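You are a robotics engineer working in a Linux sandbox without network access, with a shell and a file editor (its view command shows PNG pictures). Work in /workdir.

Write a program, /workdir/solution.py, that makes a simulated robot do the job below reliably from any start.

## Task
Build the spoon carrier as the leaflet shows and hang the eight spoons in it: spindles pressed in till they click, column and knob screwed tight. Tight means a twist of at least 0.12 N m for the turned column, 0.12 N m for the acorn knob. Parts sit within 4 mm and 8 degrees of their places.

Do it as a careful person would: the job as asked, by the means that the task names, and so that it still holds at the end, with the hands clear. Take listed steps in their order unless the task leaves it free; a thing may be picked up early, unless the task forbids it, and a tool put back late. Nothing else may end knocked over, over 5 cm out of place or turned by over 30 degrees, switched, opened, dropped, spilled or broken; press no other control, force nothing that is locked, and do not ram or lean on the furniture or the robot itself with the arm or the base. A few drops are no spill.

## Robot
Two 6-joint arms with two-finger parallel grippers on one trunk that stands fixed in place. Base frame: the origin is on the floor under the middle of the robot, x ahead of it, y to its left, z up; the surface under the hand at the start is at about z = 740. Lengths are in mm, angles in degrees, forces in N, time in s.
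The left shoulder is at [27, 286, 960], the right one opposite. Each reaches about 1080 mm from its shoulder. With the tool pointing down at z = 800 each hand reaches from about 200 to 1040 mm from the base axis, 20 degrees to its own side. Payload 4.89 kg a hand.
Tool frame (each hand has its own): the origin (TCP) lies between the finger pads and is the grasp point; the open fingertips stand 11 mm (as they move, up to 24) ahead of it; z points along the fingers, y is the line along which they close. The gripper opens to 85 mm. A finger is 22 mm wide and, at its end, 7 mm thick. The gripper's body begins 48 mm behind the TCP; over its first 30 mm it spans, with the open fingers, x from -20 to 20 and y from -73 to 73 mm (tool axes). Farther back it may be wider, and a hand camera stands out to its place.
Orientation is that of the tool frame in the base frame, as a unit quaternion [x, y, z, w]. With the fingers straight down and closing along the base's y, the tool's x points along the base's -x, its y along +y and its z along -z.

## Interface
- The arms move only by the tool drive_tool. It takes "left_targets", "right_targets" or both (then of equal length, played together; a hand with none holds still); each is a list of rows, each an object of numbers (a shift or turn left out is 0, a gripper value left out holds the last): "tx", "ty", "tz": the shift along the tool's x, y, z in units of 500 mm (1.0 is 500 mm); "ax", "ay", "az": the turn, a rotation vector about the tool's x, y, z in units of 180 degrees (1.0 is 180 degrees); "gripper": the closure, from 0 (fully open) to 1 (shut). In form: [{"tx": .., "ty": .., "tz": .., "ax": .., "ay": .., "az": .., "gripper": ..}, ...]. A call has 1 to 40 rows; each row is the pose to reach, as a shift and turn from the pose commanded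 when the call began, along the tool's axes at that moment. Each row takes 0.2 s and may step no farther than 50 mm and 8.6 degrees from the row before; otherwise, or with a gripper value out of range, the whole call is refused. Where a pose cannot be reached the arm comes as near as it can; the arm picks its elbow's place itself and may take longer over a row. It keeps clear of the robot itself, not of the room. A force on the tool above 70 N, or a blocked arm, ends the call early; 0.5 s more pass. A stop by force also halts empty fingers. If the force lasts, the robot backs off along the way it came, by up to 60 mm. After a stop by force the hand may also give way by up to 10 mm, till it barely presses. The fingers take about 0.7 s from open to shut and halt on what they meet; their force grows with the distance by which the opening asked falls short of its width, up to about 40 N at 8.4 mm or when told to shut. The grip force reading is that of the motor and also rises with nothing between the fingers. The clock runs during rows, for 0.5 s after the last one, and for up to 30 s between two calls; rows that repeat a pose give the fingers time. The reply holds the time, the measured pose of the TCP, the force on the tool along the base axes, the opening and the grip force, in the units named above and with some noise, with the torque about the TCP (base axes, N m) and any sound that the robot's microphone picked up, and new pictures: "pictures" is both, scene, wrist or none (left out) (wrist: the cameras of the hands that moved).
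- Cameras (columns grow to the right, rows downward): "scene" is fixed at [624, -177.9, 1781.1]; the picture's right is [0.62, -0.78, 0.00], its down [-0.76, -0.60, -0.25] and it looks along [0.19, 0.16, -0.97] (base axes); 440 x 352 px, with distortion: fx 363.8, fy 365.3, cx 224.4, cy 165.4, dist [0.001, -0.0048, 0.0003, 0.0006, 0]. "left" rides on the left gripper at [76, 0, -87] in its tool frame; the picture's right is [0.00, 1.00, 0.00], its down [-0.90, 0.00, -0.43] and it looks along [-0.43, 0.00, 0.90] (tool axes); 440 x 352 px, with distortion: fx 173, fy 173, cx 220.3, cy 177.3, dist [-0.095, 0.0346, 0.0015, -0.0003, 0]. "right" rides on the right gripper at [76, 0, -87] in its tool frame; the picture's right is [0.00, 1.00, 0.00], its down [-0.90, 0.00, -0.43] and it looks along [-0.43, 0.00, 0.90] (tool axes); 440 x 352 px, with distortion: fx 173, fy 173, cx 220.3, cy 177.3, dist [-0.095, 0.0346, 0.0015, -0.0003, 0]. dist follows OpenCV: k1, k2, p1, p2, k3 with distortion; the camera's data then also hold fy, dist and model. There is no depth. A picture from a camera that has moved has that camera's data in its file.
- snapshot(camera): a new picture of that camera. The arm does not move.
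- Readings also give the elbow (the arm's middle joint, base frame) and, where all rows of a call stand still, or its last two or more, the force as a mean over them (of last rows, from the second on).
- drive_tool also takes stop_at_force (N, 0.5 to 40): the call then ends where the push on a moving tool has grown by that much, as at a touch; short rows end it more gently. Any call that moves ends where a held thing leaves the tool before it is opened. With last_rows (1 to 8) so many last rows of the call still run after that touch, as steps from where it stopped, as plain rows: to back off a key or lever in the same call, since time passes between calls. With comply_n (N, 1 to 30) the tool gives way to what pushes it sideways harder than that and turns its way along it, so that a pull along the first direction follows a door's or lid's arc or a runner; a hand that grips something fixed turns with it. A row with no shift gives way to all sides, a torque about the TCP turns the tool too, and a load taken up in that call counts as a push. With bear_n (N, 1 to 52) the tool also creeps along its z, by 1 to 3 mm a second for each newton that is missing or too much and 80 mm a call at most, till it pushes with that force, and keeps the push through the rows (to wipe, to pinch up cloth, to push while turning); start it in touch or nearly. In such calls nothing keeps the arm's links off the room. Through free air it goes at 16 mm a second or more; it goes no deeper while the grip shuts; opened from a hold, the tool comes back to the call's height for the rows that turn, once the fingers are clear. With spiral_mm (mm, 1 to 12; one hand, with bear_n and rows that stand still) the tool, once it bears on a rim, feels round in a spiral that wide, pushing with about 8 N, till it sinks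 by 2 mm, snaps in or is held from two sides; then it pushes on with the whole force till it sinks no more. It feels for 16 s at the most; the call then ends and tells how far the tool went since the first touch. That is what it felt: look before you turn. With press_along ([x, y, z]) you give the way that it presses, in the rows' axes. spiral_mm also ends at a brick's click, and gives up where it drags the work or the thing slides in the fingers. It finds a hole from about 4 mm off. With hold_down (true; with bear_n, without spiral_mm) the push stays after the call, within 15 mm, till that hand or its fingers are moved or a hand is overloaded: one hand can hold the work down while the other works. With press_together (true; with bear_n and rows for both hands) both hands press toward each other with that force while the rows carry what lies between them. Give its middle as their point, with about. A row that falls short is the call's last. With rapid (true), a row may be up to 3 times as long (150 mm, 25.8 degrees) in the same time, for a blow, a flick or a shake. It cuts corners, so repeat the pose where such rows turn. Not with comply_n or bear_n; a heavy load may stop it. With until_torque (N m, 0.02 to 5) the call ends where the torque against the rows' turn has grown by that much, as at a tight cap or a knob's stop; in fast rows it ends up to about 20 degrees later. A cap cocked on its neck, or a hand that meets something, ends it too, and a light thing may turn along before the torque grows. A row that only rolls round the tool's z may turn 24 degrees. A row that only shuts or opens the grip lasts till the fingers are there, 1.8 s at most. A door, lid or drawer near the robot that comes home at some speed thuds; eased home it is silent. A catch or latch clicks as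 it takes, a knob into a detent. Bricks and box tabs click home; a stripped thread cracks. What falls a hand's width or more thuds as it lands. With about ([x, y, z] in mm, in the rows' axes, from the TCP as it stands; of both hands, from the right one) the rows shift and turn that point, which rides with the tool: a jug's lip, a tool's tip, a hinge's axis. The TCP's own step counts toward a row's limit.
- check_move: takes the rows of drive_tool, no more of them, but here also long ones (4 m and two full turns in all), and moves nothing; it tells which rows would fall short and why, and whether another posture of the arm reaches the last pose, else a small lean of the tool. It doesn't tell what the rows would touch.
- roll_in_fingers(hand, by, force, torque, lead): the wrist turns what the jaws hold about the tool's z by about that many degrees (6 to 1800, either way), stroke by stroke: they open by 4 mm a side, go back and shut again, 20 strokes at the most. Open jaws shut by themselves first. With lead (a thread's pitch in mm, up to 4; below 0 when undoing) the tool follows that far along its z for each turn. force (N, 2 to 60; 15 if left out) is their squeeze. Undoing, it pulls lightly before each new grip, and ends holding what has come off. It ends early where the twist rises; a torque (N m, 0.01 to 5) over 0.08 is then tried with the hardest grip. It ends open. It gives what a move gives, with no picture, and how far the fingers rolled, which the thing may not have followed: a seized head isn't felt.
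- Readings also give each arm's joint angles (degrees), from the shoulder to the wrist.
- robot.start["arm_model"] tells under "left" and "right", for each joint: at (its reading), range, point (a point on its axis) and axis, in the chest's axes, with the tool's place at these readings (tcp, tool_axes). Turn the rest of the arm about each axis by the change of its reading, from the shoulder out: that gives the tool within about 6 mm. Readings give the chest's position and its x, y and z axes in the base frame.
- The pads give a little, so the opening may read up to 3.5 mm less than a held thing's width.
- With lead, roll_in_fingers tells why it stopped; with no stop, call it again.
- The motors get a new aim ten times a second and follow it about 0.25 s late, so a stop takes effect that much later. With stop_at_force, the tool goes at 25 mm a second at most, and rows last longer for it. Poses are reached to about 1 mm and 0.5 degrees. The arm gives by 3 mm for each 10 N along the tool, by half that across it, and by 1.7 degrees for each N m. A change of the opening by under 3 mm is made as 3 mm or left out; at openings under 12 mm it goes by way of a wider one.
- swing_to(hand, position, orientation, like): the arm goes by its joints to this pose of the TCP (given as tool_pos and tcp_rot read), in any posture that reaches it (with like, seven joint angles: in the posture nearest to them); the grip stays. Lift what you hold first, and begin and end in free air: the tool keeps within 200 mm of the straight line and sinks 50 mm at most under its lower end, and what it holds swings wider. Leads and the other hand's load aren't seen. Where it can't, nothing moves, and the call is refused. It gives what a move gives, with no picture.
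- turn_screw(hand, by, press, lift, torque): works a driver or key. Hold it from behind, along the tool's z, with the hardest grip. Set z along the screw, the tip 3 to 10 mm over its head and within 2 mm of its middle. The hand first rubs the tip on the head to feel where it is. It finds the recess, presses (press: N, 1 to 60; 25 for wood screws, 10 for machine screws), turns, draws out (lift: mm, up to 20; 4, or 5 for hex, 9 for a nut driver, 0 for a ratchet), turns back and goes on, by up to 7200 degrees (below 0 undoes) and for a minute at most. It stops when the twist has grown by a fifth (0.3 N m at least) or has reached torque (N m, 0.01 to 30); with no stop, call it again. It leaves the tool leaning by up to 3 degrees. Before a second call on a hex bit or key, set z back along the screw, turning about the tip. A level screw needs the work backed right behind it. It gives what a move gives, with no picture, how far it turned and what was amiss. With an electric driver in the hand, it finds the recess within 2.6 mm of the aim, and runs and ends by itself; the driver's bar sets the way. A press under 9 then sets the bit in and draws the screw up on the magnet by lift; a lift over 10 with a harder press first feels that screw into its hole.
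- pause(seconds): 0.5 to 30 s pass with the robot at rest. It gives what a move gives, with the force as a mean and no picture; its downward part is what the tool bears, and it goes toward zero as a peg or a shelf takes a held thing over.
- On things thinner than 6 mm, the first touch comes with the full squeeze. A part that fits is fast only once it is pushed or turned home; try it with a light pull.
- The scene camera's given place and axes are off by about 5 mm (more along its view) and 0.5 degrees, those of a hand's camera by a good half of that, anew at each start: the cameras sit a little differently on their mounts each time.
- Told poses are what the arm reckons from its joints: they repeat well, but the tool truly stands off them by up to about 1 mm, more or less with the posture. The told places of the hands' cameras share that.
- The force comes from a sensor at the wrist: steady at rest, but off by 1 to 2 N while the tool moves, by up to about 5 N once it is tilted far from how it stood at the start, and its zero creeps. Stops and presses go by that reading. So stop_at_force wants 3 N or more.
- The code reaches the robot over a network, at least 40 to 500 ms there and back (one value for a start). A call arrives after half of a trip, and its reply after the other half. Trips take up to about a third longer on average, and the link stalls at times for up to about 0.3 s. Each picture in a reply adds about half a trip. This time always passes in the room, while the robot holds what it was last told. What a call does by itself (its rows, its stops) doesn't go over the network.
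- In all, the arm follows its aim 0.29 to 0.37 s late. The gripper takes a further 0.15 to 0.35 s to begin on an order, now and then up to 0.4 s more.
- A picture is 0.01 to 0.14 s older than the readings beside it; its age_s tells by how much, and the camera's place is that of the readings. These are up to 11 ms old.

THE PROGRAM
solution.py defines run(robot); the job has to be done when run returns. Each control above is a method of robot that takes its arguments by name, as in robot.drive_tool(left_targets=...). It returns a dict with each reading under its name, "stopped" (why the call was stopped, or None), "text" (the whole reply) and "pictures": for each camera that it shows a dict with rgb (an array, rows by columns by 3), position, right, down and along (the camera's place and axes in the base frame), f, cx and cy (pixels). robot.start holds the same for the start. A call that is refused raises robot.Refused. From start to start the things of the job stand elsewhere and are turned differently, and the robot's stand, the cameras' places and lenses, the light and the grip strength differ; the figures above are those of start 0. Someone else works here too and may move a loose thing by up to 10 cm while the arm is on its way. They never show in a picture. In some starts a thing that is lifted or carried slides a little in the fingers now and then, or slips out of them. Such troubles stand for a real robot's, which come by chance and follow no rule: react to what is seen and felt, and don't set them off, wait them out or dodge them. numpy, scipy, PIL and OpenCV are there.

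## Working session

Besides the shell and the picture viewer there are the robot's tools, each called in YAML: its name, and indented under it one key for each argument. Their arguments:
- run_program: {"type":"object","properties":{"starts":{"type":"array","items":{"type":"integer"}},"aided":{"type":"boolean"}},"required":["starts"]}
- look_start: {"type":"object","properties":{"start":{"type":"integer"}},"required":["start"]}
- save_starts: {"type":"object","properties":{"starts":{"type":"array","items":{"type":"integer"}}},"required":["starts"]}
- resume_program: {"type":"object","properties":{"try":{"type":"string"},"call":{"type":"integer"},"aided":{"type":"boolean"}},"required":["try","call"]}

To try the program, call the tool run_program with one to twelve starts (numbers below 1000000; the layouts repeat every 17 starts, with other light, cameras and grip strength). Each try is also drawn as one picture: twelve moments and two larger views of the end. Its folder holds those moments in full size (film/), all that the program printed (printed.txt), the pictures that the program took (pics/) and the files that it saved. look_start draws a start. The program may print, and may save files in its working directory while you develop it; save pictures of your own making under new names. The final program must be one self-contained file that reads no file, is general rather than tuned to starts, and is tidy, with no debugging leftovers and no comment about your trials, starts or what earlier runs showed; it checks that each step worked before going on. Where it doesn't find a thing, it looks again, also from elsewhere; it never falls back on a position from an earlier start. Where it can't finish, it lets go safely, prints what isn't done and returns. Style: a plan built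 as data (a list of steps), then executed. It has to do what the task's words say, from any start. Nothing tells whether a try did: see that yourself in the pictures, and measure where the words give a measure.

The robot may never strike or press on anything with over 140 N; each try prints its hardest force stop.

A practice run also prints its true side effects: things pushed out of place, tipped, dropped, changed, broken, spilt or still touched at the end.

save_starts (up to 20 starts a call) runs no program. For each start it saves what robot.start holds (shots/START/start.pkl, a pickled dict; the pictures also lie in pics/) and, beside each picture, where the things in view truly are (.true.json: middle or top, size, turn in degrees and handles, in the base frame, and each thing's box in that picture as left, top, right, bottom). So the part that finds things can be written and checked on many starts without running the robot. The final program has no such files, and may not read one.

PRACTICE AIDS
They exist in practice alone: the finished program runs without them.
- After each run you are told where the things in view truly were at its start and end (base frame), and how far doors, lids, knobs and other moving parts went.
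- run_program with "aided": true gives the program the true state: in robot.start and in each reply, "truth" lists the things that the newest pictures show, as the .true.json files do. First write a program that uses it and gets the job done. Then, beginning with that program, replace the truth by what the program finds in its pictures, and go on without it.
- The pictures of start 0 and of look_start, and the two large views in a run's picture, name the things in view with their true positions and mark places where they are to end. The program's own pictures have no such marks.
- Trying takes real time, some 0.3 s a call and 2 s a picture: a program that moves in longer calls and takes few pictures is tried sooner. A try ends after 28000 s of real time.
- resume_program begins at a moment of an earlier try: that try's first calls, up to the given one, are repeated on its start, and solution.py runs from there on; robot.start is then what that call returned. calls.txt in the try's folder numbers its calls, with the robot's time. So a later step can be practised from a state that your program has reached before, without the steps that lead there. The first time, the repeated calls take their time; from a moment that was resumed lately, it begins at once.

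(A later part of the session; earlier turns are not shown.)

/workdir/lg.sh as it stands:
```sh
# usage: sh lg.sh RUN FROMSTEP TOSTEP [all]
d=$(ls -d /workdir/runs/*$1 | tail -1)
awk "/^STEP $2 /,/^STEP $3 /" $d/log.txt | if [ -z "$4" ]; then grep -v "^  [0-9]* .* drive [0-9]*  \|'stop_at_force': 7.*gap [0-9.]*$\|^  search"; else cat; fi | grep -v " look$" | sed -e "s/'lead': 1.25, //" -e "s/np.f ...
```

```bash
cd /workdir; cat src/f_plan.py
```

```text
# ---------------------------------------------------------------- planning

BACK_OFF = 45.0
REGRASP = 3.0

# From strict to lenient: the room to keep, the number of detours to try, and a load's distance from the table's edge.
ROUTE_TERMS = ((24, 0, 140), (24, 160, 140), (14, 240, 110), (14, 240, 40), (6, 500, 15), (4, 700, -200))


class World:
    """What is known of the table: its things, its front edge and where the carrier is to stand."""

    def __init__(self):
        self.things, self.front, self.site = [], None, None

    def all(self, kind):
        return [thing for thing in self.things if thing.kind is kind]

    def one(self, kind):
        return self.all(kind)[0]

    def mounted(self, kind):
        return [thing for thing in self.all(kind) if thing.holder is self.one(ASSEMBLY[kind][0])]

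    def carrier(self):
        """The part by which the carrier is best seen from above."""
        return self.one(SLOTTED if self.mounted(SLOTTED) else FOOT)

    def update(self, thing, T):
        """Takes over a measured pose; the foot follows the wheel that stands over it."""
        if thing.holder is not None:
            thing.holder.put(pose((at(T) - at(thing.pose)) * (1, 1, 0)) @ thing.holder.pose)
        if upright(T) and upright(thing.pose):
            period = thing.kind.period or 1
            T = T @ turn(Z, period * round(bearing((inverse(T) @ thing.pose)[:3, 0]) / period))
        thing.put(T, thing.holder, thing.lost)

    def seats(self, table, kind):
        """The empty seats for a kind of part, out of ASSEMBLY or SUPPLY."""
        holder, places, *lengths = table[kind]
        taken = [at(part.local) for part in self.all(kind) if part.holder is self.one(holder)]
        return [Seat(self.one(holder), local, *lengths) for local in places
                if all(norm(place - at(local)) > 12 for place in taken)]

    def without(self, *things):
        return [thing for thing in self.things if thing not in things]

    def inland(self, points):
        """How far each point lies behind the table's front edge."""
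        return (points - at(self.front)) @ self.front[:3, 0]

    def room(self, tools, links, gap, but=(), load=None, far=30.0):
        """For each tool pose: the room between arm and things, and that over the table."""
        spheres = hand_spheres(gap)
        if load is not None:
            points = apply(load.local, load.kind.points)
            spheres, but = np.r_[spheres, np.c_[points, np.full(len(points), 2)]], (*but, load)
        centres = np.concatenate([apply(tools, spheres[:, :3]), links], -2)
        radii = np.r_[spheres[:, 3], np.full(links.shape[-2], LINK_RADIUS)]
        room = distance(self.without(*but), centres, radii + far) - radii
        return room.min(-1), (centres[..., 2] - radii).min(-1) - TABLE

    def price(self, hand, tools, gap, but=(), load=None, wanted=10.0):
        """The cost of each series of tool poses; endless where one is out of reach or touches something."""
        stand = posture(hand, tools)
        cost = np.full(len(tools), np.inf)
        able = stand.possible.all(1) & (np.ptp(stand.roll, axis=1) < 90)
        if able.any():
            room, height = (a.min(1) for a in self.room(tools[able], stand.links[able], gap, but, load, wanted))
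            ease = stand.strain[able].max(1) + np.abs(stand.roll[able, 0]) / 300
            cost[able] = np.where((room > 0.8) & (height > 0.3), ease + 5 * (1 - room / wanted) ** 2, np.inf)
        return cost

    def route(self, hand, start, goal, gap, load=None):
        """Rows of tool poses that lead from start to goal through free air, with a load kept over the table."""
        ends = np.array([start, goal])
        stand = posture(hand, ends)
        if not stand.possible[1]:
            raise Trouble("a pose is out of reach")
        at_ends = np.minimum(*self.room(ends, stand.links, gap, load=load))
        for margin, count, inland in ROUTE_TERMS:
            ways = [detour(hand, start, goal) for _ in range(count)] or [ends]
            for way in sorted(ways, key=lambda way: travelled(way).sum()):
                if not posture(hand, way[1:]).possible.all():
                    continue
                if load is not None and self.inland(at(way)).min() < min(*self.inland(at(ends)), inland):
                    continue
                legs = [between(hand, a, b, 7, 2.4) for a, b in zip(way, way[1:])]
                poses = np.concatenate([[start], *legs])
                gone = np.r_[0, travelled(poses).cumsum()]
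                stand = posture(hand, poses)
                if not stand.possible[gone > 20].all() or np.abs(np.diff(stand.roll)).max() > 30:
                    continue
                room = np.minimum(*self.room(poses, stand.links, gap, load=load))
                need = np.minimum(at_ends[0] + 0.15 * gone, at_ends[1] + 0.15 * (gone[-1] - gone))
                if (room > np.minimum(need - 1.5, margin)).all():
                    return thin(poses, room, np.cumsum([len(leg) for leg in legs]))
        raise Trouble("no free way was found")


def travelled(poses):
    """The length of each step between poses, a degree counting as 2 mm."""
    steps = inverse(poses[:-1]) @ poses[1:]
    return np.hypot(norm(at(steps)), 2 * norm(rotation_vector(steps)))


def detour(hand, start, goal):
    """A random way over one or two waypoints that lie higher or nearer to the robot."""
    shares = RANDOM.uniform(0, 1, 1) if RANDOM.random() < 0.3 else (RANDOM.uniform(-0.3, 0.4, 2) + (0, 0.9)).clip(0, 1)
    turned = np.sort(np.where(RANDOM.random(len(shares)) < 0.6, shares, RANDOM.random(len(shares))))
    points, top = between(hand, start, goal, shares=turned), RANDOM.uniform(800, 1130)
    for point, share in zip(points, shares):
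        place = at(start) + share * (at(goal) - at(start))
        home = unit((shoulder(hand) - place) * (1, 1, 0))
        pull, stray, lean = RANDOM.random(3) < (0.4, 0.3, 0.3)
        place += pull * RANDOM.uniform(0, 160) * home + stray * RANDOM.normal(0, 70, 3)
        place[2] = max(place[2], top + RANDOM.normal(0, 20))
        point[:] = pose(place, (turn(np.cross(Z, home), lean * RANDOM.uniform(0, 30)) @ point)[:3, :3])
    return np.array([start, *points, goal])


def thin(poses, room, stops):
    """Picks rows out of a fine path: shorter ones where there is little room, and a rest at each corner."""
    steps = inverse(poses[:-1]) @ poses[1:]
    shares = np.maximum(norm(at(steps)) / 43, norm(rotation_vector(steps)) / 7.6) / np.clip(room[1:] / 28, 0.35, 1)
    rows, filled = [], 0
    for i, share in enumerate(shares):
        if filled + share > 1 and filled:
            rows, filled = rows + [poses[i]], 0
        filled += share
        if i + 1 in stops:
            rows, filled = rows + [poses[i + 1]] * 2, 0
    return np.array(rows)


@dataclass
class Move:
    """One part brought to one seat: take and give are its turns about its own axis at the two ends."""
    hand: str
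    part: Thing
    grasp: Grasp
    take: np.ndarray
    seat: Seat
    give: np.ndarray


def seat_of(part):
    """The place that a part is in now, as a seat."""
    in_hole = part.kind in SUPPLY and abs(part.pose[2, 2]) > 0.5
    return Seat(part.holder, part.local, *SUPPLY[part.kind][2:] if in_hole else ())


def handling(world, kind, seats, but, grasps=None, hands=HANDS):
    """Costs and best turns, by hand, grasp and seat, of taking a part from a seat or setting it there."""
    grasps = grasps or kind.grasps
    parts = (np.array([seat.pose for seat in seats])[:, None] @ kind.turns).reshape(-1, 1, 4, 4)
    rises = np.repeat([seat.rise for seat in seats], len(kind.turns))
    exacting = np.repeat([seat.in_carrier for seat in seats], len(kind.turns))
    costs = np.full((len(hands), len(grasps), len(parts)), np.inf)
    for (i, hand), (j, hold) in itertools.product(enumerate(hands), enumerate(grasps)):
        tools = parts @ hold.pose
        able = np.flatnonzero((slant(-tools[:, 0, :3, 2]) < 95) & (np.abs(tools[:, 0, 2, 1]) < 0.6)
                              & (hold.firm | ~exacting))
        for gap in (hold.opening, hold.width):
            if len(able):
                poses = (tools[able] @ shift(Z, np.linspace(0, -BACK_OFF, 4)) if gap == hold.opening
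                         else shift(Z, np.outer(rises[able], (0, 0.3, 0.65, 1))) @ tools[able])
                cost = world.price(hand, poses, gap, but)
                costs[i, j, able] = cost if gap == hold.opening else np.maximum(cost, costs[i, j, able])
                able = able[np.isfinite(cost)]
        costs[i, j] += hold.cost / 2
    costs = costs.reshape(len(hands), len(grasps), len(seats), len(kind.turns))
    return costs.min(-1), costs.argmin(-1)


def free_spots(world, part, rest, count=30):
    """Seats on the bare table, near the carrier, for a part that rests in a given way."""
    x, y, yaw = grid(np.arange(670, 900, 25), np.arange(-500, 501, 25), [0] if upright(rest) else EIGHTHS)
    places = pose(np.stack([x, y, np.full(len(x), TABLE)], -1)) @ turn(Z, yaw) @ rest
    points = apply(places, part.kind.points)
    room = distance(world.without(part), points, 80).min(1)
    room = np.minimum(room, norm((points - world.site)[..., :2]).min(1) - 105)
    inland = world.inland(points).min(1)
    free = (room > 22) & (inland > 40)
    cost = (50 - room).clip(0) / 10 + (160 - inland).clip(0) / 50 + norm(at(places) - world.site) / 150
    cost += RANDOM.uniform(0, 2, len(cost))
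    return [Seat(None, places[i]) for i in np.argsort(cost) if free[i]][:count]


def resting_places(world, part):
    """Seats where a part can wait: empty ones in the holder that it came in, and spots of the table."""
    seats = world.seats(SUPPLY, part.kind) if part.kind in SUPPLY else []
    if part.kind is SPOON:
        sink = 40 * (part.pose[2, 0] > 0.5)  # One that lies on its face is held by the handle and goes in half way.
        seats = [Seat(seat.holder, shift(Z, sink) @ seat.local @ turn(Z, angle), seat.rise - sink, seat.depth - sink,
                      seat.play, sink) for seat in seats for angle in (0, 180)]
    rests = [rest for rest in part.kind.rests if at(rest)[2] < 20]
    return seats + [seat for rest in rests for seat in free_spots(world, part, rest)]


def overhangs(world, part, seat):
    """Whether a spoon from the rack would be carried round to the side of the carrier that faces the table's edge."""
    if part.kind is not SPOON or part.holder is None or not seat.in_carrier:
        return False
    return world.inland(at(seat.pose)) < world.inland(at(seat.holder.pose)) + 12


def plan_move(world, parts, seats, hand_in_use):
    """The next move that brings one of the parts to one of the seats, by way of resting places if need be."""
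    kind, hands = parts[0].kind, list(HANDS)
    if not seats:
        raise Trouble(f"there is no free place for the {kind.name}")
    takes, take_turns = (np.concatenate(a, -1) for a in zip(*[handling(world, kind, [seat_of(p)], [p]) for p in parts]))
    takes += np.not_equal(hands, hand_in_use)[:, None, None]
    takes += [[5 * part.failed_grasps.count(hold) for part in parts] for hold in kind.grasps]
    gives, give_turns = handling(world, kind, seats, parts if len(parts) == 1 else ())
    gives[..., [overhangs(world, parts[0], seat) for seat in seats]] = np.inf
    costs = takes[..., None] + gives[..., None, :]
    pairs = costs.min((0, 1))

    def remoteness(pair):
        hand = hands[costs[:, :, pair[0], pair[1]].min(1).argmin()]
        return norm(at(seats[pair[1]].pose) - shoulder(hand))

    matched = [pair for pair in zip(*linear_sum_assignment(pairs.clip(0, 30) ** 2)) if pairs[pair] < np.inf]
    p, s = max(matched, key=remoteness) if matched else (takes.min((0, 1)).argmin(), 0)
    direct = costs[..., p, s]
    rests = resting_places(world, parts[p]) if direct.min() > 12 else []
    if rests:
        waits, wait_turns = handling(world, kind, rests, [parts[p]])
        finish = gives.min(-1, keepdims=True)
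        for _ in range(3):
            onward = (waits + finish).min((0, 1)) + REGRASP
            finish = np.minimum(finish, (waits + onward).min(-1, keepdims=True))
        indirect = takes[..., p, None] + waits + onward
        if indirect.min() < direct.min():
            h, g, r = np.unravel_index(indirect.argmin(), indirect.shape)
            return Move(hands[h], parts[p], kind.grasps[g], kind.turns[take_turns[h, g, p]],
                        rests[r], kind.turns[wait_turns[h, g, r]])
    if not matched:
        return None
    h, g = np.unravel_index(direct.argmin(), direct.shape)
    return Move(hands[h], parts[p], kind.grasps[g], kind.turns[take_turns[h, g, p]],
                seats[s], kind.turns[give_turns[h, g, s]])


def plan_turn(world, parts, seats, hand_in_use):
    """An angle by which to turn the carrier so that a hand gets one of the parts to as many seats as can be."""
    foot, options = world.one(FOOT), []
    before = foot.local
    try:
        for angle in (-135, -112, -90, -68, -45, 45, 90, 135):
            foot.local = before @ turn(Z, angle)
            allowed = [seat for seat in seats if not overhangs(world, parts[0], seat)]
            gives = handling(world, parts[0].kind, allowed, parts, hands=[hand_in_use])[0] if allowed else [[np.inf]]
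            options.append((-np.sum(np.min(gives, (0, 1)) < 8), angle))
        for _, angle in sorted(options):
            foot.local = before @ turn(Z, angle)
            if plan_move(world, parts, seats, hand_in_use):
                return angle
    finally:
        foot.local = before


def plan_drag(world, part):
    """A hand, its pose with the shut fingertips on a lying part, and a pull that brings the part into the open.

    The more often the part has been dragged, the more the choice is left to chance.
    """
    others, points, chance = world.without(part), apply(part.pose, part.kind.points), min(part.drags, 4)
    aside, length = grid(np.arange(0, 360, 22.5), (40, 80, 140))
    pulls = length[:, None] * turn(Z, bearing(part.pose[:3, 2]) + aside)[:, :3, 0]
    swept = points + pulls[:, None, None] * np.linspace(0, 1, 11)[:, None, None]
    caught = (distance(others, swept + 2 * Z, 1) == 0).mean(-1)
    ends = swept[:, -1]
    openness = np.min([distance(others, ends + height * Z, 110).mean(1) for height in (50, 105)], 0)
    takes = handling(world, part.kind, [Seat(None, T) for T in pose(pulls) @ part.pose], [part])[0].min((0, 1))
    merit = openness / 12 - takes.clip(0, 20) / 2 - (length + ends[..., 0].max(1).clip(900)) / 50
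    rolls_away = np.abs(np.sin(np.radians(aside))) * (not part.kind.period)
    merit += RANDOM.uniform(0, 1 + chance, len(pulls)) - 8 * rolls_away
    merit -= 30 * (caught.max(1) - caught[:, 0]) + (60 - world.inland(ends).min(1)).clip(0) / 3
    share, around, lean, roll = grid((0.15, 0.5, 0.8), np.arange(0, 360, 22.5), (0, 22, 42, 58), (0, 90, 180, 270))
    spots = apply(part.pose, np.outer(share * part.kind.length, Z))
    spots[:, 2] = [points[norm((points - spot)[:, :2]) < 14, 2].max(initial=spot[2]) for spot in spots]
    spots[:, :2] += RANDOM.uniform(-chance, chance, 2)
    edge = np.outer(np.where(roll % 180, 7, 11) * (lean > 0), X) + fingertip(0) * Z
    tools = pose(spots) @ turn(Z, around) @ turn(Y, lean) @ DOWN @ pose(edge * (1, 1, -1)) @ turn(Z, roll)
    options = []
    for hand in HANDS:
        cost = world.price(hand, tools[:, None] @ shift(Z, np.linspace(0, -BACK_OFF, 4)), 0, [part])
        cost += lean / 30 + np.abs(share - 0.5) * 2 + RANDOM.uniform(0, chance, len(cost))
        for i in np.argsort(cost)[:min(40, np.isfinite(cost).sum())]:
            ways = pose(pulls[:, None] * np.linspace(0.2, 1, 5)[:, None]) @ tools[i]
            total = cost[i] + world.price(hand, ways, 0, [part]) / 2 - merit
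            options.append((total.min(), hand, tools[i], pulls[total.argmin()]))
    if not any(np.isfinite(option[0]) for option in options):
        raise Trouble(f"no hand gets at the {part.kind.name}")
    return min(options, key=lambda option: option[0])[1:]


def in_the_way(world, places):
    """For each loose part: whether it lies too near to a carrier at each of the places."""
    needed = {COLUMN: 80, SLOTTED: 72, SMALL: 78, KNOB: 112}
    outlines = {part: apply(part.pose, part.kind.points) for part in world.things if part.kind in needed}
    return {part: norm((points - places[..., None, :])[..., :2]).min(-1) < needed[part.kind]
            for part, points in outlines.items()}


def choose_site(world):
    """A place for the carrier that both hands reach, clear of the holders and of as many parts as can be."""
    foot = world.one(FOOT)
    places = np.r_[[at(foot.pose)], corners(np.arange(660, 830, 8), np.arange(-240, 241, 8), [TABLE])]
    reach = np.max([norm((places - shoulder(hand))[:, :2]) for hand in HANDS], 0)
    cost = ((reach - 770).clip(0) / 32) ** 2 + 1.0 * (np.arange(len(places)) > 0)
    cost += ((88 - world.inland(places)).clip(0) / 8) ** 2
    for kind, wanted in ((RACK, 165), (BLOCK, 150), (LEAFLET, 220)):
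        cost += ((wanted - distance(world.all(kind), places + 5 * Z, wanted)) / 25) ** 2
    return places[(cost + 1.5 * sum(in_the_way(world, places).values())).argmin()]


def viewpoint(world, hand, now, thing, earlier=(), load=None):
    """A tool pose from which the hand's camera sees a thing well, and from another side than before."""
    target = thing.middle
    near = 150 + 0.55 * min(thing.kind.size, 130)
    around, lean, heading, far = grid(EIGHTHS, (6, 18, 30, 42), EIGHTHS, (near, near + 45, near + 100))
    rays = pose(target) @ turn(Z, around) @ turn(Y, lean) @ turn(Z, heading - around) @ DOWN @ shift(Z, -far)
    tools = rays @ turn(Y, 9) @ pose(-CAMERA)
    gaps = (85, 45, 0) if load is None else (30,)
    cost = np.max([world.price(hand, tools[:, None], gap, load=load, wanted=28) for gap in gaps], 0)
    cost += lean / 20 + (far - near) / 60
    sight = target + (at(rays) - target)[:, None] * np.linspace(0.05, 0.7, 14)[:, None]
    others = [other for other in world.without(load) if other.root is not thing.root]
    cost += 5 * (1 - distance(others, sight, 25).min(1) / 25)
    for view in earlier:
        cost += 0.2 * (30 - np.degrees(np.arccos((rays[:, :3, 2] @ unit(target - view.eye)).clip(-1, 1)))).clip(0)
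    cost += norm(at(tools) - at(now)) / 400 + norm(rotation_vector(inverse(now) @ tools)) / 100
    if not np.isfinite(cost.min()):
        raise Trouble(f"the {hand} hand can't get a look at the {thing.kind.name}")
    return tools[cost.argmin()]
```

```bash
cd /workdir; cat src/d_parts.py
```

```text
# ---------------------------------------------------------------- the things

@dataclass
class Layer:
    """What is seen of one material: the outline of convex pieces, or small spots."""
    material: str
    pieces: list = field(default_factory=list)
    spots: np.ndarray = None
    weight: float = 1.0


@dataclass(eq=False)
class Grasp:
    """The tool's pose in a part's frame, the width gripped and the opening to come with.

    Only a firm grasp will do for setting the part into the carrier.
    """
    pose: np.ndarray
    width: float
    opening: float
    cost: float = 0
    firm: bool = True


@dataclass(eq=False)
class Kind:
    """A sort of thing.

    solids: upright blocks that contain it (half length, half width, radius around them, bottom, top; x, y if not 0).
    slack: how far a fit may shift and turn it at rest; sure: the score from which it counts as seen.
    rests: its poses above a point of the table; period: the turn after which it looks the same (0: any).
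    """
    name: str
    layers: list
    solids: list
    slack: tuple
    sure: float
    rests: list = field(default_factory=lambda: [pose()])
    period: float = 0
    grasps: list = field(default_factory=list)

    def __post_init__(self):
        self.material = self.layers[0].material
        self.pieces = [piece for layer in self.layers for piece in layer.pieces]
        points = np.concatenate(self.pieces)
        self.points = points[np.unique((points // 11).astype(int), axis=0, return_index=True)[1]]
        self.length = points[:, 2].max()
        self.middle = shift(Z, self.length / 2)
        self.size = norm(points - at(self.middle)).max()
        self.slender = self.length > 2 * norm(points[:, :2]).max()
        self.turns = turn(Z, np.arange(0, 360, self.period or 15))


@dataclass(eq=False)
class Thing:
    """A thing where it was last known to be; one that stands in another moves with it."""
    kind: Kind
    local: np.ndarray
    holder: object = None
    lost: bool = False
    pressed: bool = False
    drags: int = 0
    failed_grasps: list = field(default_factory=list)
    seen_by: set = field(default_factory=set)

    @property
    def pose(self):
        return self.local if self.holder is None else self.holder.pose @ self.local

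    @property
    def middle(self):
        return at(self.pose @ self.kind.middle)

    @property
    def root(self):
        return self.holder.root if isinstance(self.holder, Thing) else self

    def put(self, T, holder=None, lost=False):
        self.local, self.holder, self.lost = T if holder is None else inverse(holder.pose) @ T, holder, lost


@dataclass(eq=False)
class Seat:
    """A place for a part in a holder, or on the table if there is none.

    The part comes in from rise above it, can first touch at depth above it, and is in within play of it.
    Once let go, it slides on down by sink.
    """
    holder: Thing
    local: np.ndarray
    rise: float = 40
    depth: float = 8
    play: float = 20
    sink: float = 0

    @property
    def pose(self):
        return self.local if self.holder is None else self.holder.pose @ self.local

    @property
    def in_carrier(self):
        return self.holder is not None and self.holder.root.kind is FOOT


def distance(things, points, far):
    """From each point to the nearest of the things, up to far."""
    flat = points.reshape(-1, 3)
    out, far = np.full(len(flat), np.inf), np.broadcast_to(far, points.shape[:-1]).ravel()
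    low = flat[:, 2] - far
    for thing in things:
        T = thing.pose
        near = np.flatnonzero(low < apply(T, thing.kind.points)[:, 2].max() + 10)
        near = near[norm(flat[near] - thing.middle) < thing.kind.size + far[near]]
        if not len(near):
            continue
        local = (flat[near] - at(T)) @ T[:3, :3]
        for length, width, radius, bottom, top, *centre in thing.kind.solids:
            beside = (norm((np.abs(local[:, :2] - (centre or 0)) - (length, width)).clip(0)) - radius).clip(0)
            over = np.maximum(bottom - local[:, 2], local[:, 2] - top).clip(0)
            out[near] = np.minimum(out[near], np.hypot(beside, over))
    return np.minimum(out, far).reshape(points.shape[:-1])


def lathe(*profile, squash=1.0):
    """The convex pieces of a turned body from its (height, radius) pairs."""
    count = 4 * int(max(4, max(r for _, r in profile) / 6))
    return [np.concatenate([ring(r, s, count) for s, r in np.linspace(a, b, 2 + int(abs(b[0] - a[0]) / 12))])
            * [squash, 1, 1] for a, b in zip(profile, profile[1:])]


def slab(xs, ys, zs):
    """A box as one convex piece, with points along its edges."""
    limits = (xs, ys, zs)
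    return [np.concatenate([corners(*[np.linspace(*r, 2 + int((r[1] - r[0]) / 10)) if i == k else r
                                      for i, r in enumerate(limits)]) for k in range(3)])]


def moved(pieces, *poses):
    return [apply(T, piece) for T in poses for piece in pieces]


def circles(radii, height, start):
    return np.concatenate([ring(r, height, 8, start) for r in radii])


def lying(height, length):
    """The rest of a thing on its side, with its -x up."""
    return shift(Z, height) @ turn(Y, 90) @ shift(Z, -length / 2)


def grasp(tilt, height, width, ahead, aside=0, room=16, **more):
    """The part's axis, at height, passes through (aside, 0, ahead) of a tool that leans from it by tilt."""
    return Grasp(shift(Z, height) @ turn(Y, tilt) @ DOWN @ pose((-aside, 0, -ahead)), width, width + room, **more)


def side_grasps(height, width, depth, cost, firm=False):
    """Grasps of a lying part with fingers that reach only depth below its axis, if need be with their corners."""
    holds = []
    for tilt, sign in itertools.product((35, 46, 58, 72, 88, 108, 128, 145), (-1, 1)):
        sine, cosine = np.sin(np.radians(tilt)), np.cos(np.radians(tilt))
        aside = max(11 - (depth - min(0.6 * depth, 3) * sine) / abs(cosine), 0)
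        ahead = fingertip(width) - (depth - (11 - aside) * abs(cosine)) / sine
        holds.append(grasp(tilt * sign, height, width, ahead, aside * np.sign(sign * cosine), room=10 + depth / 2,
                           cost=cost + abs(tilt - 55) / 30 + aside / 4, firm=firm))
    return holds


def askew(holds, height, angle):
    """The same grasps of a lying part, turned either way about the vertical."""
    turns = shift(Z, height) @ turn(X, [-angle, angle]) @ shift(Z, -height)
    return [replace(hold, pose=T @ hold.pose, cost=hold.cost + 8) for hold in holds for T in turns]


def either_way(holds):
    """The grasps, and the same ones with the hand's camera on the other side."""
    return holds + [replace(hold, pose=hold.pose @ turn(Z, 180), cost=hold.cost + 4) for hold in holds]


def hub_grasps(*tilts):
    return [grasp(t, 12 + abs(t) / 33, 30, 23.7, -np.clip(t / 2, -9, 9), cost=abs(t - tilts[0]) / 15) for t in tilts]


FOOT = Kind(
    "foot",
    [Layer("walnut", lathe((7.5, 58.6), (12.5, 58.6)) + lathe((12.5, 20), (36, 20))),
     Layer("paper", lathe((36, 4), (52, 4)), weight=0.5)],
    solids=[(0, 0, 62, 0, 14), (0, 0, 20, 0, 36), (0, 0, 4, 0, 52)], slack=(4, 4, 0, 0, 0, 0), sure=0.27,
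    grasps=[grasp(t, 29, 40, 12, -4 * np.sign(t), room=20, cost=abs(t) / 30) for t in (0, 15, 28, 40, -15, -28)])

COLUMN = Kind(
    "column",
    [Layer("walnut", lathe((0, 15), (9, 15), (15, 11), (22, 12.5), (31, 13.3), (40, 12.8), (52, 10.5), (62, 9.5),
                           (66, 11), (68, 10), (76, 15), (79, 15), (79, 7), (141, 7), (141, 5.2), (162, 5.2))),
     Layer("paper", lathe((162, 4), (177, 4)), weight=0.2)],
    solids=[(0, 0, 15, 0, 79), (0, 0, 7, 79, 141), (0, 0, 5, 141, 177)], slack=(12, 4, 5, 0, 5, 4), sure=0.22,
    rests=[lying(15, 177), lying(28, 177)],  # On the table, or across one of the discs.
    grasps=[hold for height, width, cost in ((34, 27, 0), (102, 14, 1), (152, 10.5, 6), (170, 9, 8), (6, 30, 6))
            for depth in (12.5, 7.5)
            for hold in side_grasps(height, width, depth, cost + 0.5 * (12.5 - depth), firm=height == 34)])

SLOTTED = Kind(
    "slotted wheel",
    [Layer("walnut", lathe((0, 82.5), (10, 82.5)) + lathe((10, 15), (22, 15))),
     Layer("brass", spots=circles((60, 68, 76), 10.5, 22.5))],
    solids=[(0, 0, 83, 0, 10), (0, 0, 15, 0, 22)], slack=(4, 4, 0, 0, 0, 7), sure=0.33, period=45,
    grasps=hub_grasps(33, 27, 42, 0))

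SMALL = Kind(
    "small wheel",
    [Layer("walnut", lathe((0, 52), (10, 52)) + lathe((10, 15), (22, 15))),
     Layer("brass", spots=circles((28, 44), 10.5, 0))],
    solids=[(0, 0, 52, 0, 10), (0, 0, 15, 0, 22)], slack=(4, 4, 0, 0, 0, 7), sure=0.33, period=45,
    grasps=hub_grasps(0, 14, 28, -14))

SPINDLE = Kind(
    "spindle",
    [Layer("boxwood", lathe((0, 4.5), (10, 4.5), (10, 6.5), (14, 5.5), (24, 7), (38, 4.5), (44, 6.5), (48, 4.5),
                            (52, 6.2), (58, 6.2), (61, 5), (61, 3.1), (66, 3.1), (69, 1.5)))],
    solids=[(0, 0, 6.5, 0, 61), (0, 0, 3, 61, 69)], slack=(4, 3, 0, 0, 0, 7), sure=0.21, rests=[lying(7, 69)],
    grasps=[grasp(t, 52, 12.5, 12.5, room=10, cost=abs(t) / 20) for t in (0, -10, 10, -20, 20, -30)]
    + side_grasps(50, 12.5, 5.5, 1) + side_grasps(24, 14, 5.5, 2) + side_grasps(10, 13, 5.5, 5)
    + [Grasp(shift(Z, 34.5) @ turn(X, 90) @ pose((aside, 0, 4.5 - fingertip(68))), 68, 80, 10 + abs(aside) / 3, False)
       for aside in (0, -7, 7)])

KNOB = Kind(
    "knob",
    [Layer("boxwood", lathe((0, 12), (4, 12), (4, 8.5), (6, 8.5), (12.5, 13.5), (21.5, 13.5), (30, 8.8), (34, 2),
                            (38, 2)))],
    solids=[(0, 0, 13.6, 0, 29), (0, 0, 6, 29, 38)], slack=(4, 4, 0, 0, 0, 15), sure=0.22,
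    rests=[pose(), lying(13.3, 38)],
    grasps=[grasp(t, 17, 27, 15, cost=abs(t) / 15) for t in (0, 15, -15)]
    + side_grasps(17, 27, 11.5, 0) + side_grasps(17, 27, 7, 3) + askew(side_grasps(17, 27, 8, 3), 17, 20))

BOWL = np.concatenate([ring(r, 0, 20)[:, [2, 0, 1]] * (1, 16.2, 21.8) + (8.2 * np.sqrt(1 - r * r) - 5.7, 0, 108.7)
                       for r in (1, 0.85, 0.55)])

# The hollow faces the spoon's -x. Fingers slide off the bowl's back, so they take the bowl only from that side.
SPOON = Kind(
    "spoon",
    [Layer("boxwood", slab((-2.3, 2.3), (-6.3, 6.3), (1, 86)) + slab((-2.3, 2.3), (-10.5, 10.5), (86, 90)) + [BOWL])],
    solids=[(0, 4, 2.4, 0, 86), (0, 12, 4.1, 86, 130, -1.7, 0)], slack=(5, 3, 0, 0, 0, 4), sure=0.24, period=360,
    rests=[lying(2.5, 130), shift(Z, 4.3) @ turn(Y, -1.5) @ lying(0, 130) @ turn(Z, 180)],
    grasps=either_way([grasp(t, 108, 31, 12, 2, room=13, cost=abs(t + 5) / 20) for t in (-5, 6, -14, -22, -30, -38)]
                      + [replace(hold, pose=shift(X, -4.5) @ hold.pose)
                         for hold in side_grasps(109, 31, 6, 6, firm=True) if hold.pose[0, 2] > 0]
                      + side_grasps(20, 12.5, 2, 7) + side_grasps(66, 12.5, 2, 7)))

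BLOCK = Kind(
    "spindle block", [Layer("pine", slab((-120, 120), (-41.5, 41.5), (0, 15.5)))],
    solids=[(120, 42, 0, 0, 16), (0, 0, 5, 0, 28, -80, 0)], slack=(4, 4, 0, 0, 0, 3), sure=0.22, period=180)

RACK = Kind(
    "spoon rack",
    [Layer("cherry", slab((-48, 48), (-120.3, 120.3), (0, 109)) + slab((-55.5, 55.5), (-120.3, 120.3), (0, 10)))],
    solids=[(49, 121, 0, 0, 109), (56, 121, 0, 0, 10)], slack=(4, 4, 0, 0, 0, 3), sure=0.17, period=180)

LEAFLET = Kind(
    "leaflet",
    [Layer("paper", slab((0, 3), (-210, 210), (0, 40)), weight=0.3),
     Layer("paper", slab((0, 3), (-210, 210), (0, 300)))],
    solids=[(4, 212, 0, 0, 310)], slack=(5, 35, 0, 0, 0, 2), sure=0.2, rests=[turn(Y, 30)], period=180)

DISCS = (FOOT, SLOTTED, SMALL)

# Grasps of mounted parts. The column's top is too thin to be twisted tight by, so its belly is taken for that.
FROM_ABOVE = {COLUMN: grasp(0, 135, 14, 14, room=20), KNOB: KNOB.grasps[0]}
BY_THE_BELLY = grasp(62, 33, 26.5, 10, room=20)
# Fingers around a spindle's pin push on its shoulder and can't slide down.
BY_THE_PIN = [grasp(t, 62.5, 6.2, fingertip(6.2), room=14, cost=abs(t) / 5) for t in (0, -10, 10, -20, 20)]
EIGHTHS = np.arange(8) * 45.0

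# For each part: its holder in the carrier, its seats there, and their rise, depth and play.
ASSEMBLY = {
    COLUMN: (FOOT, [shift(Z, 41)], 32, 11, 4),
    SLOTTED: (FOOT, [shift(Z, 114.5)], 120, 98, 14),
    SPINDLE: (SLOTTED, pose(ring(41.5, 0, 8, 22.5)), 86, 10, 4.5),
    SMALL: (SLOTTED, [shift(Z, 61)], 60, 37, 4),
    KNOB: (FOOT, [shift(Z, 207)], 28, 6, 3),
    SPOON: (SLOTTED, turn(Z, EIGHTHS) @ pose((-68.3, 0, -76)), 106, 86, 15),
}

# The same for the parts that come standing in a holder; a spoon's hollow faces its -x.
SUPPLY = {
    SPINDLE: (BLOCK, pose(corners([-15, 23, 61, 99], [-21, 21], [7])), 82, 9, 4),
    SPOON: (RACK, pose(corners([-26.5, 29.5], [-84, -28, 28, 84], [24])), 108, 85, 15),
}
```

```bash
cd /workdir; ls runs | tail -8; sh lg.sh 060_start5103 15 23 | head -220
```

```text
059_start191
059_start192
060_start5103
060_start5104
060_start5108
060_start5109
060_start5112
060_start5114
STEP 15 hang spoon 1 call 388 cpu 74
 locate spoon rack [ 918.4 -310.1 794.5] tilt 0 0.47 
FIND spoon rack 0.47 moved [-0.2 0.5 0. ] 0.7deg kid err [ 1.6 -0.2 0.2] tilt 0/0 yaw -12,0/-101.0 xz 0.0
PICK spoon right grasp 0 [ 930.5 -398.3 829.2] -> [744.7 27.1 778.5] slotted wheel
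CONFIRM spoon rack [0.47] moved [ 1.2 -0.4 0. ] 0.1deg kid err [ 2.9 -0.6 0.2] tilt 0/0 yaw -11,0/-101.0 xz 0.0
CONFIRM slotted wheel [0.67] moved [ 0.2 -0.4 0. ] 0.5deg err [ 1. -0.6 0.5] tilt 0/0 dyaw -0.0
 406 1099s r drive 21 {sf4} [744.5 25.6 982. ] lean5 F [ 0.4 -0.8 1. ] Tz-0.01 gap 30.7 STOP 9 : force
SETTLE False [ 0.4 0.4 83. ]
CONFIRM slotted wheel [0.65] moved [-0.1 0.2 0. ] 0.5deg err [ 0.9 -0.4 0.5] tilt 0/0 dyaw 0.4
 412 1108s r drive 21 {sf4} [743.2 25.6 935.9] lean5 F [0.3 0. 1.3] Tz-0.01 gap 30.7
 413 1112s r drive 16 {sf4} [743.1 25.6 897.5] lean5 F [ 0.1 -0.2 1.5] Tz-0.01 gap 30.7 STOP 15 : force
SETTLE True [-0.6 -0.2 -1.5]
STEP 16 hang spoon 2 call 415 cpu 77
PICK spoon right grasp 2 [ 876.9 -387.6 829.2] -> [761. -22.9 778.5] slotted wheel
CONFIRM spoon rack [0.49] moved [0.6 0. 0. ] 0.0deg kid err [ 3.5 -0.6 0.2] tilt 0/0 yaw -11,0/-101.0 xz 0.0
CONFIRM slotted wheel [0.56] moved [ 0. -0.6 0. ] 0.5deg err [ 0.9 -2. 0.5] tilt 0/0 dyaw -0.1
 428 1142s r drive 21 {sf4} [762. -24.9 983.3] lean15 F [-0.3 0.1 0.3] Tz-0.01 gap 30.7 STOP 8 : force
SETTLE False [ 0.1 -0.7 84.5]
CONFIRM slotted wheel [0.59] moved [-0.6 0.1 0. ] 0.2deg err [ 0.4 -2. 0.5] tilt 0/0 dyaw -0.3
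 434 1152s r drive 21 {sf4} [760.2 -23.9 936.3] lean14 F [-0.2 0.4 0. ] Tz0.00 gap 30.7
 435 1155s r drive 16 {sf4} [761. -24.2 897.4] lean14 F [-1.6 -0.6 1.1] Tz-0.05 gap 30.7 STOP 15 : force
SETTLE True [-0.3 0.1 -1.4]
STEP 17 hang spoon 3 call 437 cpu 79
PICK spoon right grasp 4 [ 943.5 -343.8 829.2] -> [736. -70.5 778.5] slotted wheel
CONFIRM spoon rack [0.45] moved [-0.3 0.2 0. ] 0.0deg kid err [ 3.3 -0.6 0.2] tilt 0/0 yaw -11,0/-101.0 xz 0.0
CONFIRM slotted wheel [0.57] moved [ 0.4 -0.7 0. ] 0.2deg err [ 0.8 -2.6 0.5] tilt 0/0 dyaw 0.5
 450 1188s r drive 21 {sf4} [737.6 -73.4 936.1] lean30 F [-0.5 0.4 -0.7] Tz-0.04 gap 30.4
 451 1191s r drive 16 {sf4} [737.5 -72.8 902.6] lean30 F [ 0.2 0.9 -2.6] Tz0.01 gap 30.4 STOP 13 : force
SETTLE True [-0.9 1.1 4.2]
STEP 18 hang spoon 4 call 453 cpu 80
CONFIRM slotted wheel [0.78] moved [0.1 1.3 0. ] 0.0deg err [ 0.8 -1.3 0.5] tilt 0/0 dyaw -0.5
 460 1212s r drive 21 {sf12} [693.1 -16.7 974.7] lean0 F [ 0.4 0.1 -11.1] Tz0.00 gap 26.9
 461 1216s r drive 15 {sf12} [692.8 -16.7 974.7] lean0 F [ 0.2 -0.4 -10. ] Tz-0.01 gap 26.9
 462 1218s r drive 5 {sf4} [693.1 -16.6 970.6] lean0 F [ 0. -2.4 -0.9] Tz0.04 gap 26.9
 locate slotted wheel [694.7 -19.1 865.5] tilt 0 0.73 
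FIND slotted wheel 0.73 moved [ 1.5 -2.5 0. ] 2.7deg err [ 1.7 -1.1 0.5] tilt 0/0 dyaw 0.0
PICK spoon right grasp 0 [ 888.3 -332.6 829.2] -> [749.3 22. 778.5] slotted wheel
CONFIRM spoon rack [0.55] moved [-0.2 -0.3 -0. ] 0.0deg kid err [ 3.2 -0.8 0.2] tilt 0/0 yaw -11,0/-101.0 xz 0.0
CONFIRM slotted wheel [0.72] moved [-0.9 -0.3 0. ] 0.4deg err [ 0.8 -1.5 0.5] tilt 0/0 dyaw 0.4
 481 1253s r drive 21 {sf4} [747. 21.7 936.3] lean5 F [ 0.1 -0.1 0.4] Tz-0.01 gap 30.7
 482 1257s r drive 16 {sf4} [747.3 21.8 897.7] lean5 F [-1. -0.6 1.2] Tz-0.01 gap 30.7 STOP 15 : force
SETTLE True [-0. 0.4 -1.2]
STEP 19 hang spoon 5 call 484 cpu 84
PICK spoon right grasp 2 [ 954.1 -289. 829.2] -> [761.5 -28.5 778.5] slotted wheel
CONFIRM spoon rack [0.51] moved [0.3 0. 0. ] 0.2deg kid err [ 3.4 -1. 0.2] tilt 0/0 yaw -11,0/-101.0 xz 0.0
CONFIRM slotted wheel [0.58] moved [0.5 0.2 0. ] 0.2deg err [ 1.3 -1.3 0.5] tilt 0/0 dyaw 0.1
 497 1288s r drive 21 {sf4} [763.3 -28.9 981.4] lean14 F [-0.1 0.6 -0.7] Tz0.00 gap 30.7 STOP 8 : force
SETTLE False [-0.2 -0.1 83. ]
CONFIRM slotted wheel [0.63] moved [0.2 0.1 0. ] 0.1deg err [ 1.6 -1.2 0.5] tilt 0/0 dyaw 0.2
 503 1297s r drive 21 {sf4} [763.5 -28.6 935.5] lean14 F [-1.2 -0.6 0.5] Tz-0.04 gap 30.7
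 504 1301s r drive 16 {sf4} [763.5 -28.7 897.3] lean14 F [-0.7 0.6 0.9] Tz0.02 gap 30.7 STOP 16 : force
SETTLE True [-0.2 -0. -1.1]
STEP 20 hang spoon 6 call 506 cpu 85
PICK spoon right grasp 3 [ 965.3 -234. 829.2] -> [735.9 -73.6 778.5] slotted wheel
CONFIRM spoon rack [0.49] moved [-0.2 -0.1 -0. ] 0.0deg kid err [ 3.2 -1.1 0.2] tilt 0/0 yaw -11,0/-101.0 xz 0.0
CONFIRM slotted wheel [0.62] moved [-0.7 -0.8 0. ] 0.3deg err [ 0.9 -2. 0.5] tilt 0/0 dyaw 0.5
 519 1331s r drive 21 {sf4} [736.1 -76.2 983.1] lean22 F [-0.7 0.1 -1.2] Tz-0.06 gap 30.7 STOP 7 : force
SETTLE False [-0.8 -0.1 84.7]
CONFIRM slotted wheel [0.52] moved [-0.1 0.1 0. ] 0.3deg err [ 0.8 -2. 0.5] tilt 0/0 dyaw 0.2
 525 1341s r drive 21 {sf4} [736.2 -75.2 934.8] lean22 F [ 0.2 0.7 -0.7] Tz0.00 gap 30.7
 526 1344s r drive 16 {sf4} [736.3 -74.8 898.7] lean22 F [-1.1 1.5 1. ] Tz-0.02 gap 30.7 STOP 15 : force
SETTLE True [-0.3 1.4 0.3]
STEP 21 hang spoon 7 call 528 cpu 86
CONFIRM slotted wheel [0.69] moved [0.3 1.5 0. ] 0.0deg err [ 1.1 -0.5 0.5] tilt 0/0 dyaw 0.3
 535 1365s r drive 21 {sf12} [693.9 -16.9 974.4] lean0 F [ 0.5 -0.7 -10.9] Tz0.00 gap 26.4
 536 1369s r drive 15 {sf12} [692.1 -16.7 976.7] lean0 F [ 0.1 -0.3 -10.9] Tz-0.01 gap 26.4
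 537 1371s r drive 5 {sf4} [692.8 -17.1 970.9] lean0 F [ 1.1 -0.4 -4.2] Tz0.01 gap 26.4
 locate slotted wheel [695. -18.2 865.5] tilt 0 0.72 
FIND slotted wheel 0.72 moved [ 3. -0.6 0. ] 0.5deg err [ 2. -2.2 0.5] tilt 0/0 dyaw 0.9
PICK spoon right grasp 2 [ 899.2 -278.1 829.2] -> [762.7 -26.7 778.5] slotted wheel
CONFIRM spoon rack [0.55] moved [0.1 0.3 0. ] 0.1deg kid err [ 3.4 -0.7 0.2] tilt 0/0 yaw -11,0/-101.0 xz 0.0
CONFIRM slotted wheel [0.57] moved [-1.2 0.1 0. ] 0.8deg err [ 0.8 -2.1 0.5] tilt 0/0 dyaw 0.1
 556 1406s r drive 21 {sf4} [762.8 -27.2 980.3] lean14 F [0. 0.2 0.8] Tz-0.01 gap 30.4 STOP 8 : force
SETTLE False [ 0.5 0.5 82. ]
CONFIRM slotted wheel [0.65] moved [-0.1 0.1 0. ] 0.3deg err [ 0.7 -2.1 0.5] tilt 0/0 dyaw 0.3
 562 1412s r drive 21 {sf4} [761.9 -26.1 979.4] lean14 F [0.4 0. 0.5] Tz0.01 gap 30.4 STOP 9 : force
SETTLE False [-0.4 1.2 81.1]
CONFIRM slotted wheel [0.56] moved [0.5 0.1 0. ] 0.6deg err [ 1.2 -1.9 0.5] tilt 0/0 dyaw -0.3
 568 1422s r drive 21 {sf4} [758.4 -26.8 935.1] lean14 F [-0.1 -0.5 0.7] Tz-0.01 gap 30.4
 569 1426s r drive 16 {sf4} [759.3 -26.6 894.4] lean14 F [-0.3 0.6 1. ] Tz0.00 gap 30.4 STOP 16 : force
SETTLE True [ 0.1 0.8 -3.9]
STEP 22 hang spoon 8 call 571 cpu 90
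PICK spoon right grasp 3 [ 910.4 -222.8 829.2] -> [735. -72.7 778.5] slotted wheel
CONFIRM spoon rack [0.54] moved [ 0.3 -0.2 0. ] 0.0deg kid err [ 3.6 -1.1 0.2] tilt 0/0 yaw -11,0/-101.0 xz 0.0
CONFIRM slotted wheel [0.56] moved [-0.5 -0.3 0. ] 0.2deg err [ 0.7 -2.2 0.5] tilt 0/0 dyaw -0.1
 584 1456s r drive 21 {sf4} [736.1 -76.2 982.4] lean21 F [-0.3 0.5 0.1] Tz-0.03 gap 30.7 STOP 7 : force
SETTLE False [-0.5 -0.7 84.4]
CONFIRM slotted wheel [0.65] moved [-0.2 -0.3 0. ] 0.1deg err [ 0.5 -2.5 0.5] tilt 0/0 dyaw -0.3
 590 1463s r drive 21 {sf4} [736.5 -75.8 982.4] lean22 F [-0.8 1. 0.3] Tz-0.02 gap 30.7 STOP 8 : force
SETTLE False [ 0.2 0. 84.4]
CONFIRM slotted wheel [0.64] moved [0. 0.2 0. ] 0.1deg err [ 0.5 -2.2 0.5] tilt 0/0 dyaw -0.2
 596 1472s r drive 21 {sf4} [733.4 -72.4 934.7] lean22 F [-0.1 -0.3 -1.3] Tz-0.05 gap 30.7
 597 1476s r drive 16 {sf4} [735.1 -71.7 896.9] lean22 F [-0.4 1.5 0.9] Tz0.02 gap 30.7 STOP 15 : force
SETTLE True [ 0.8 1. -1.1]
STEP 23 take the hands away call 599 cpu 91
```

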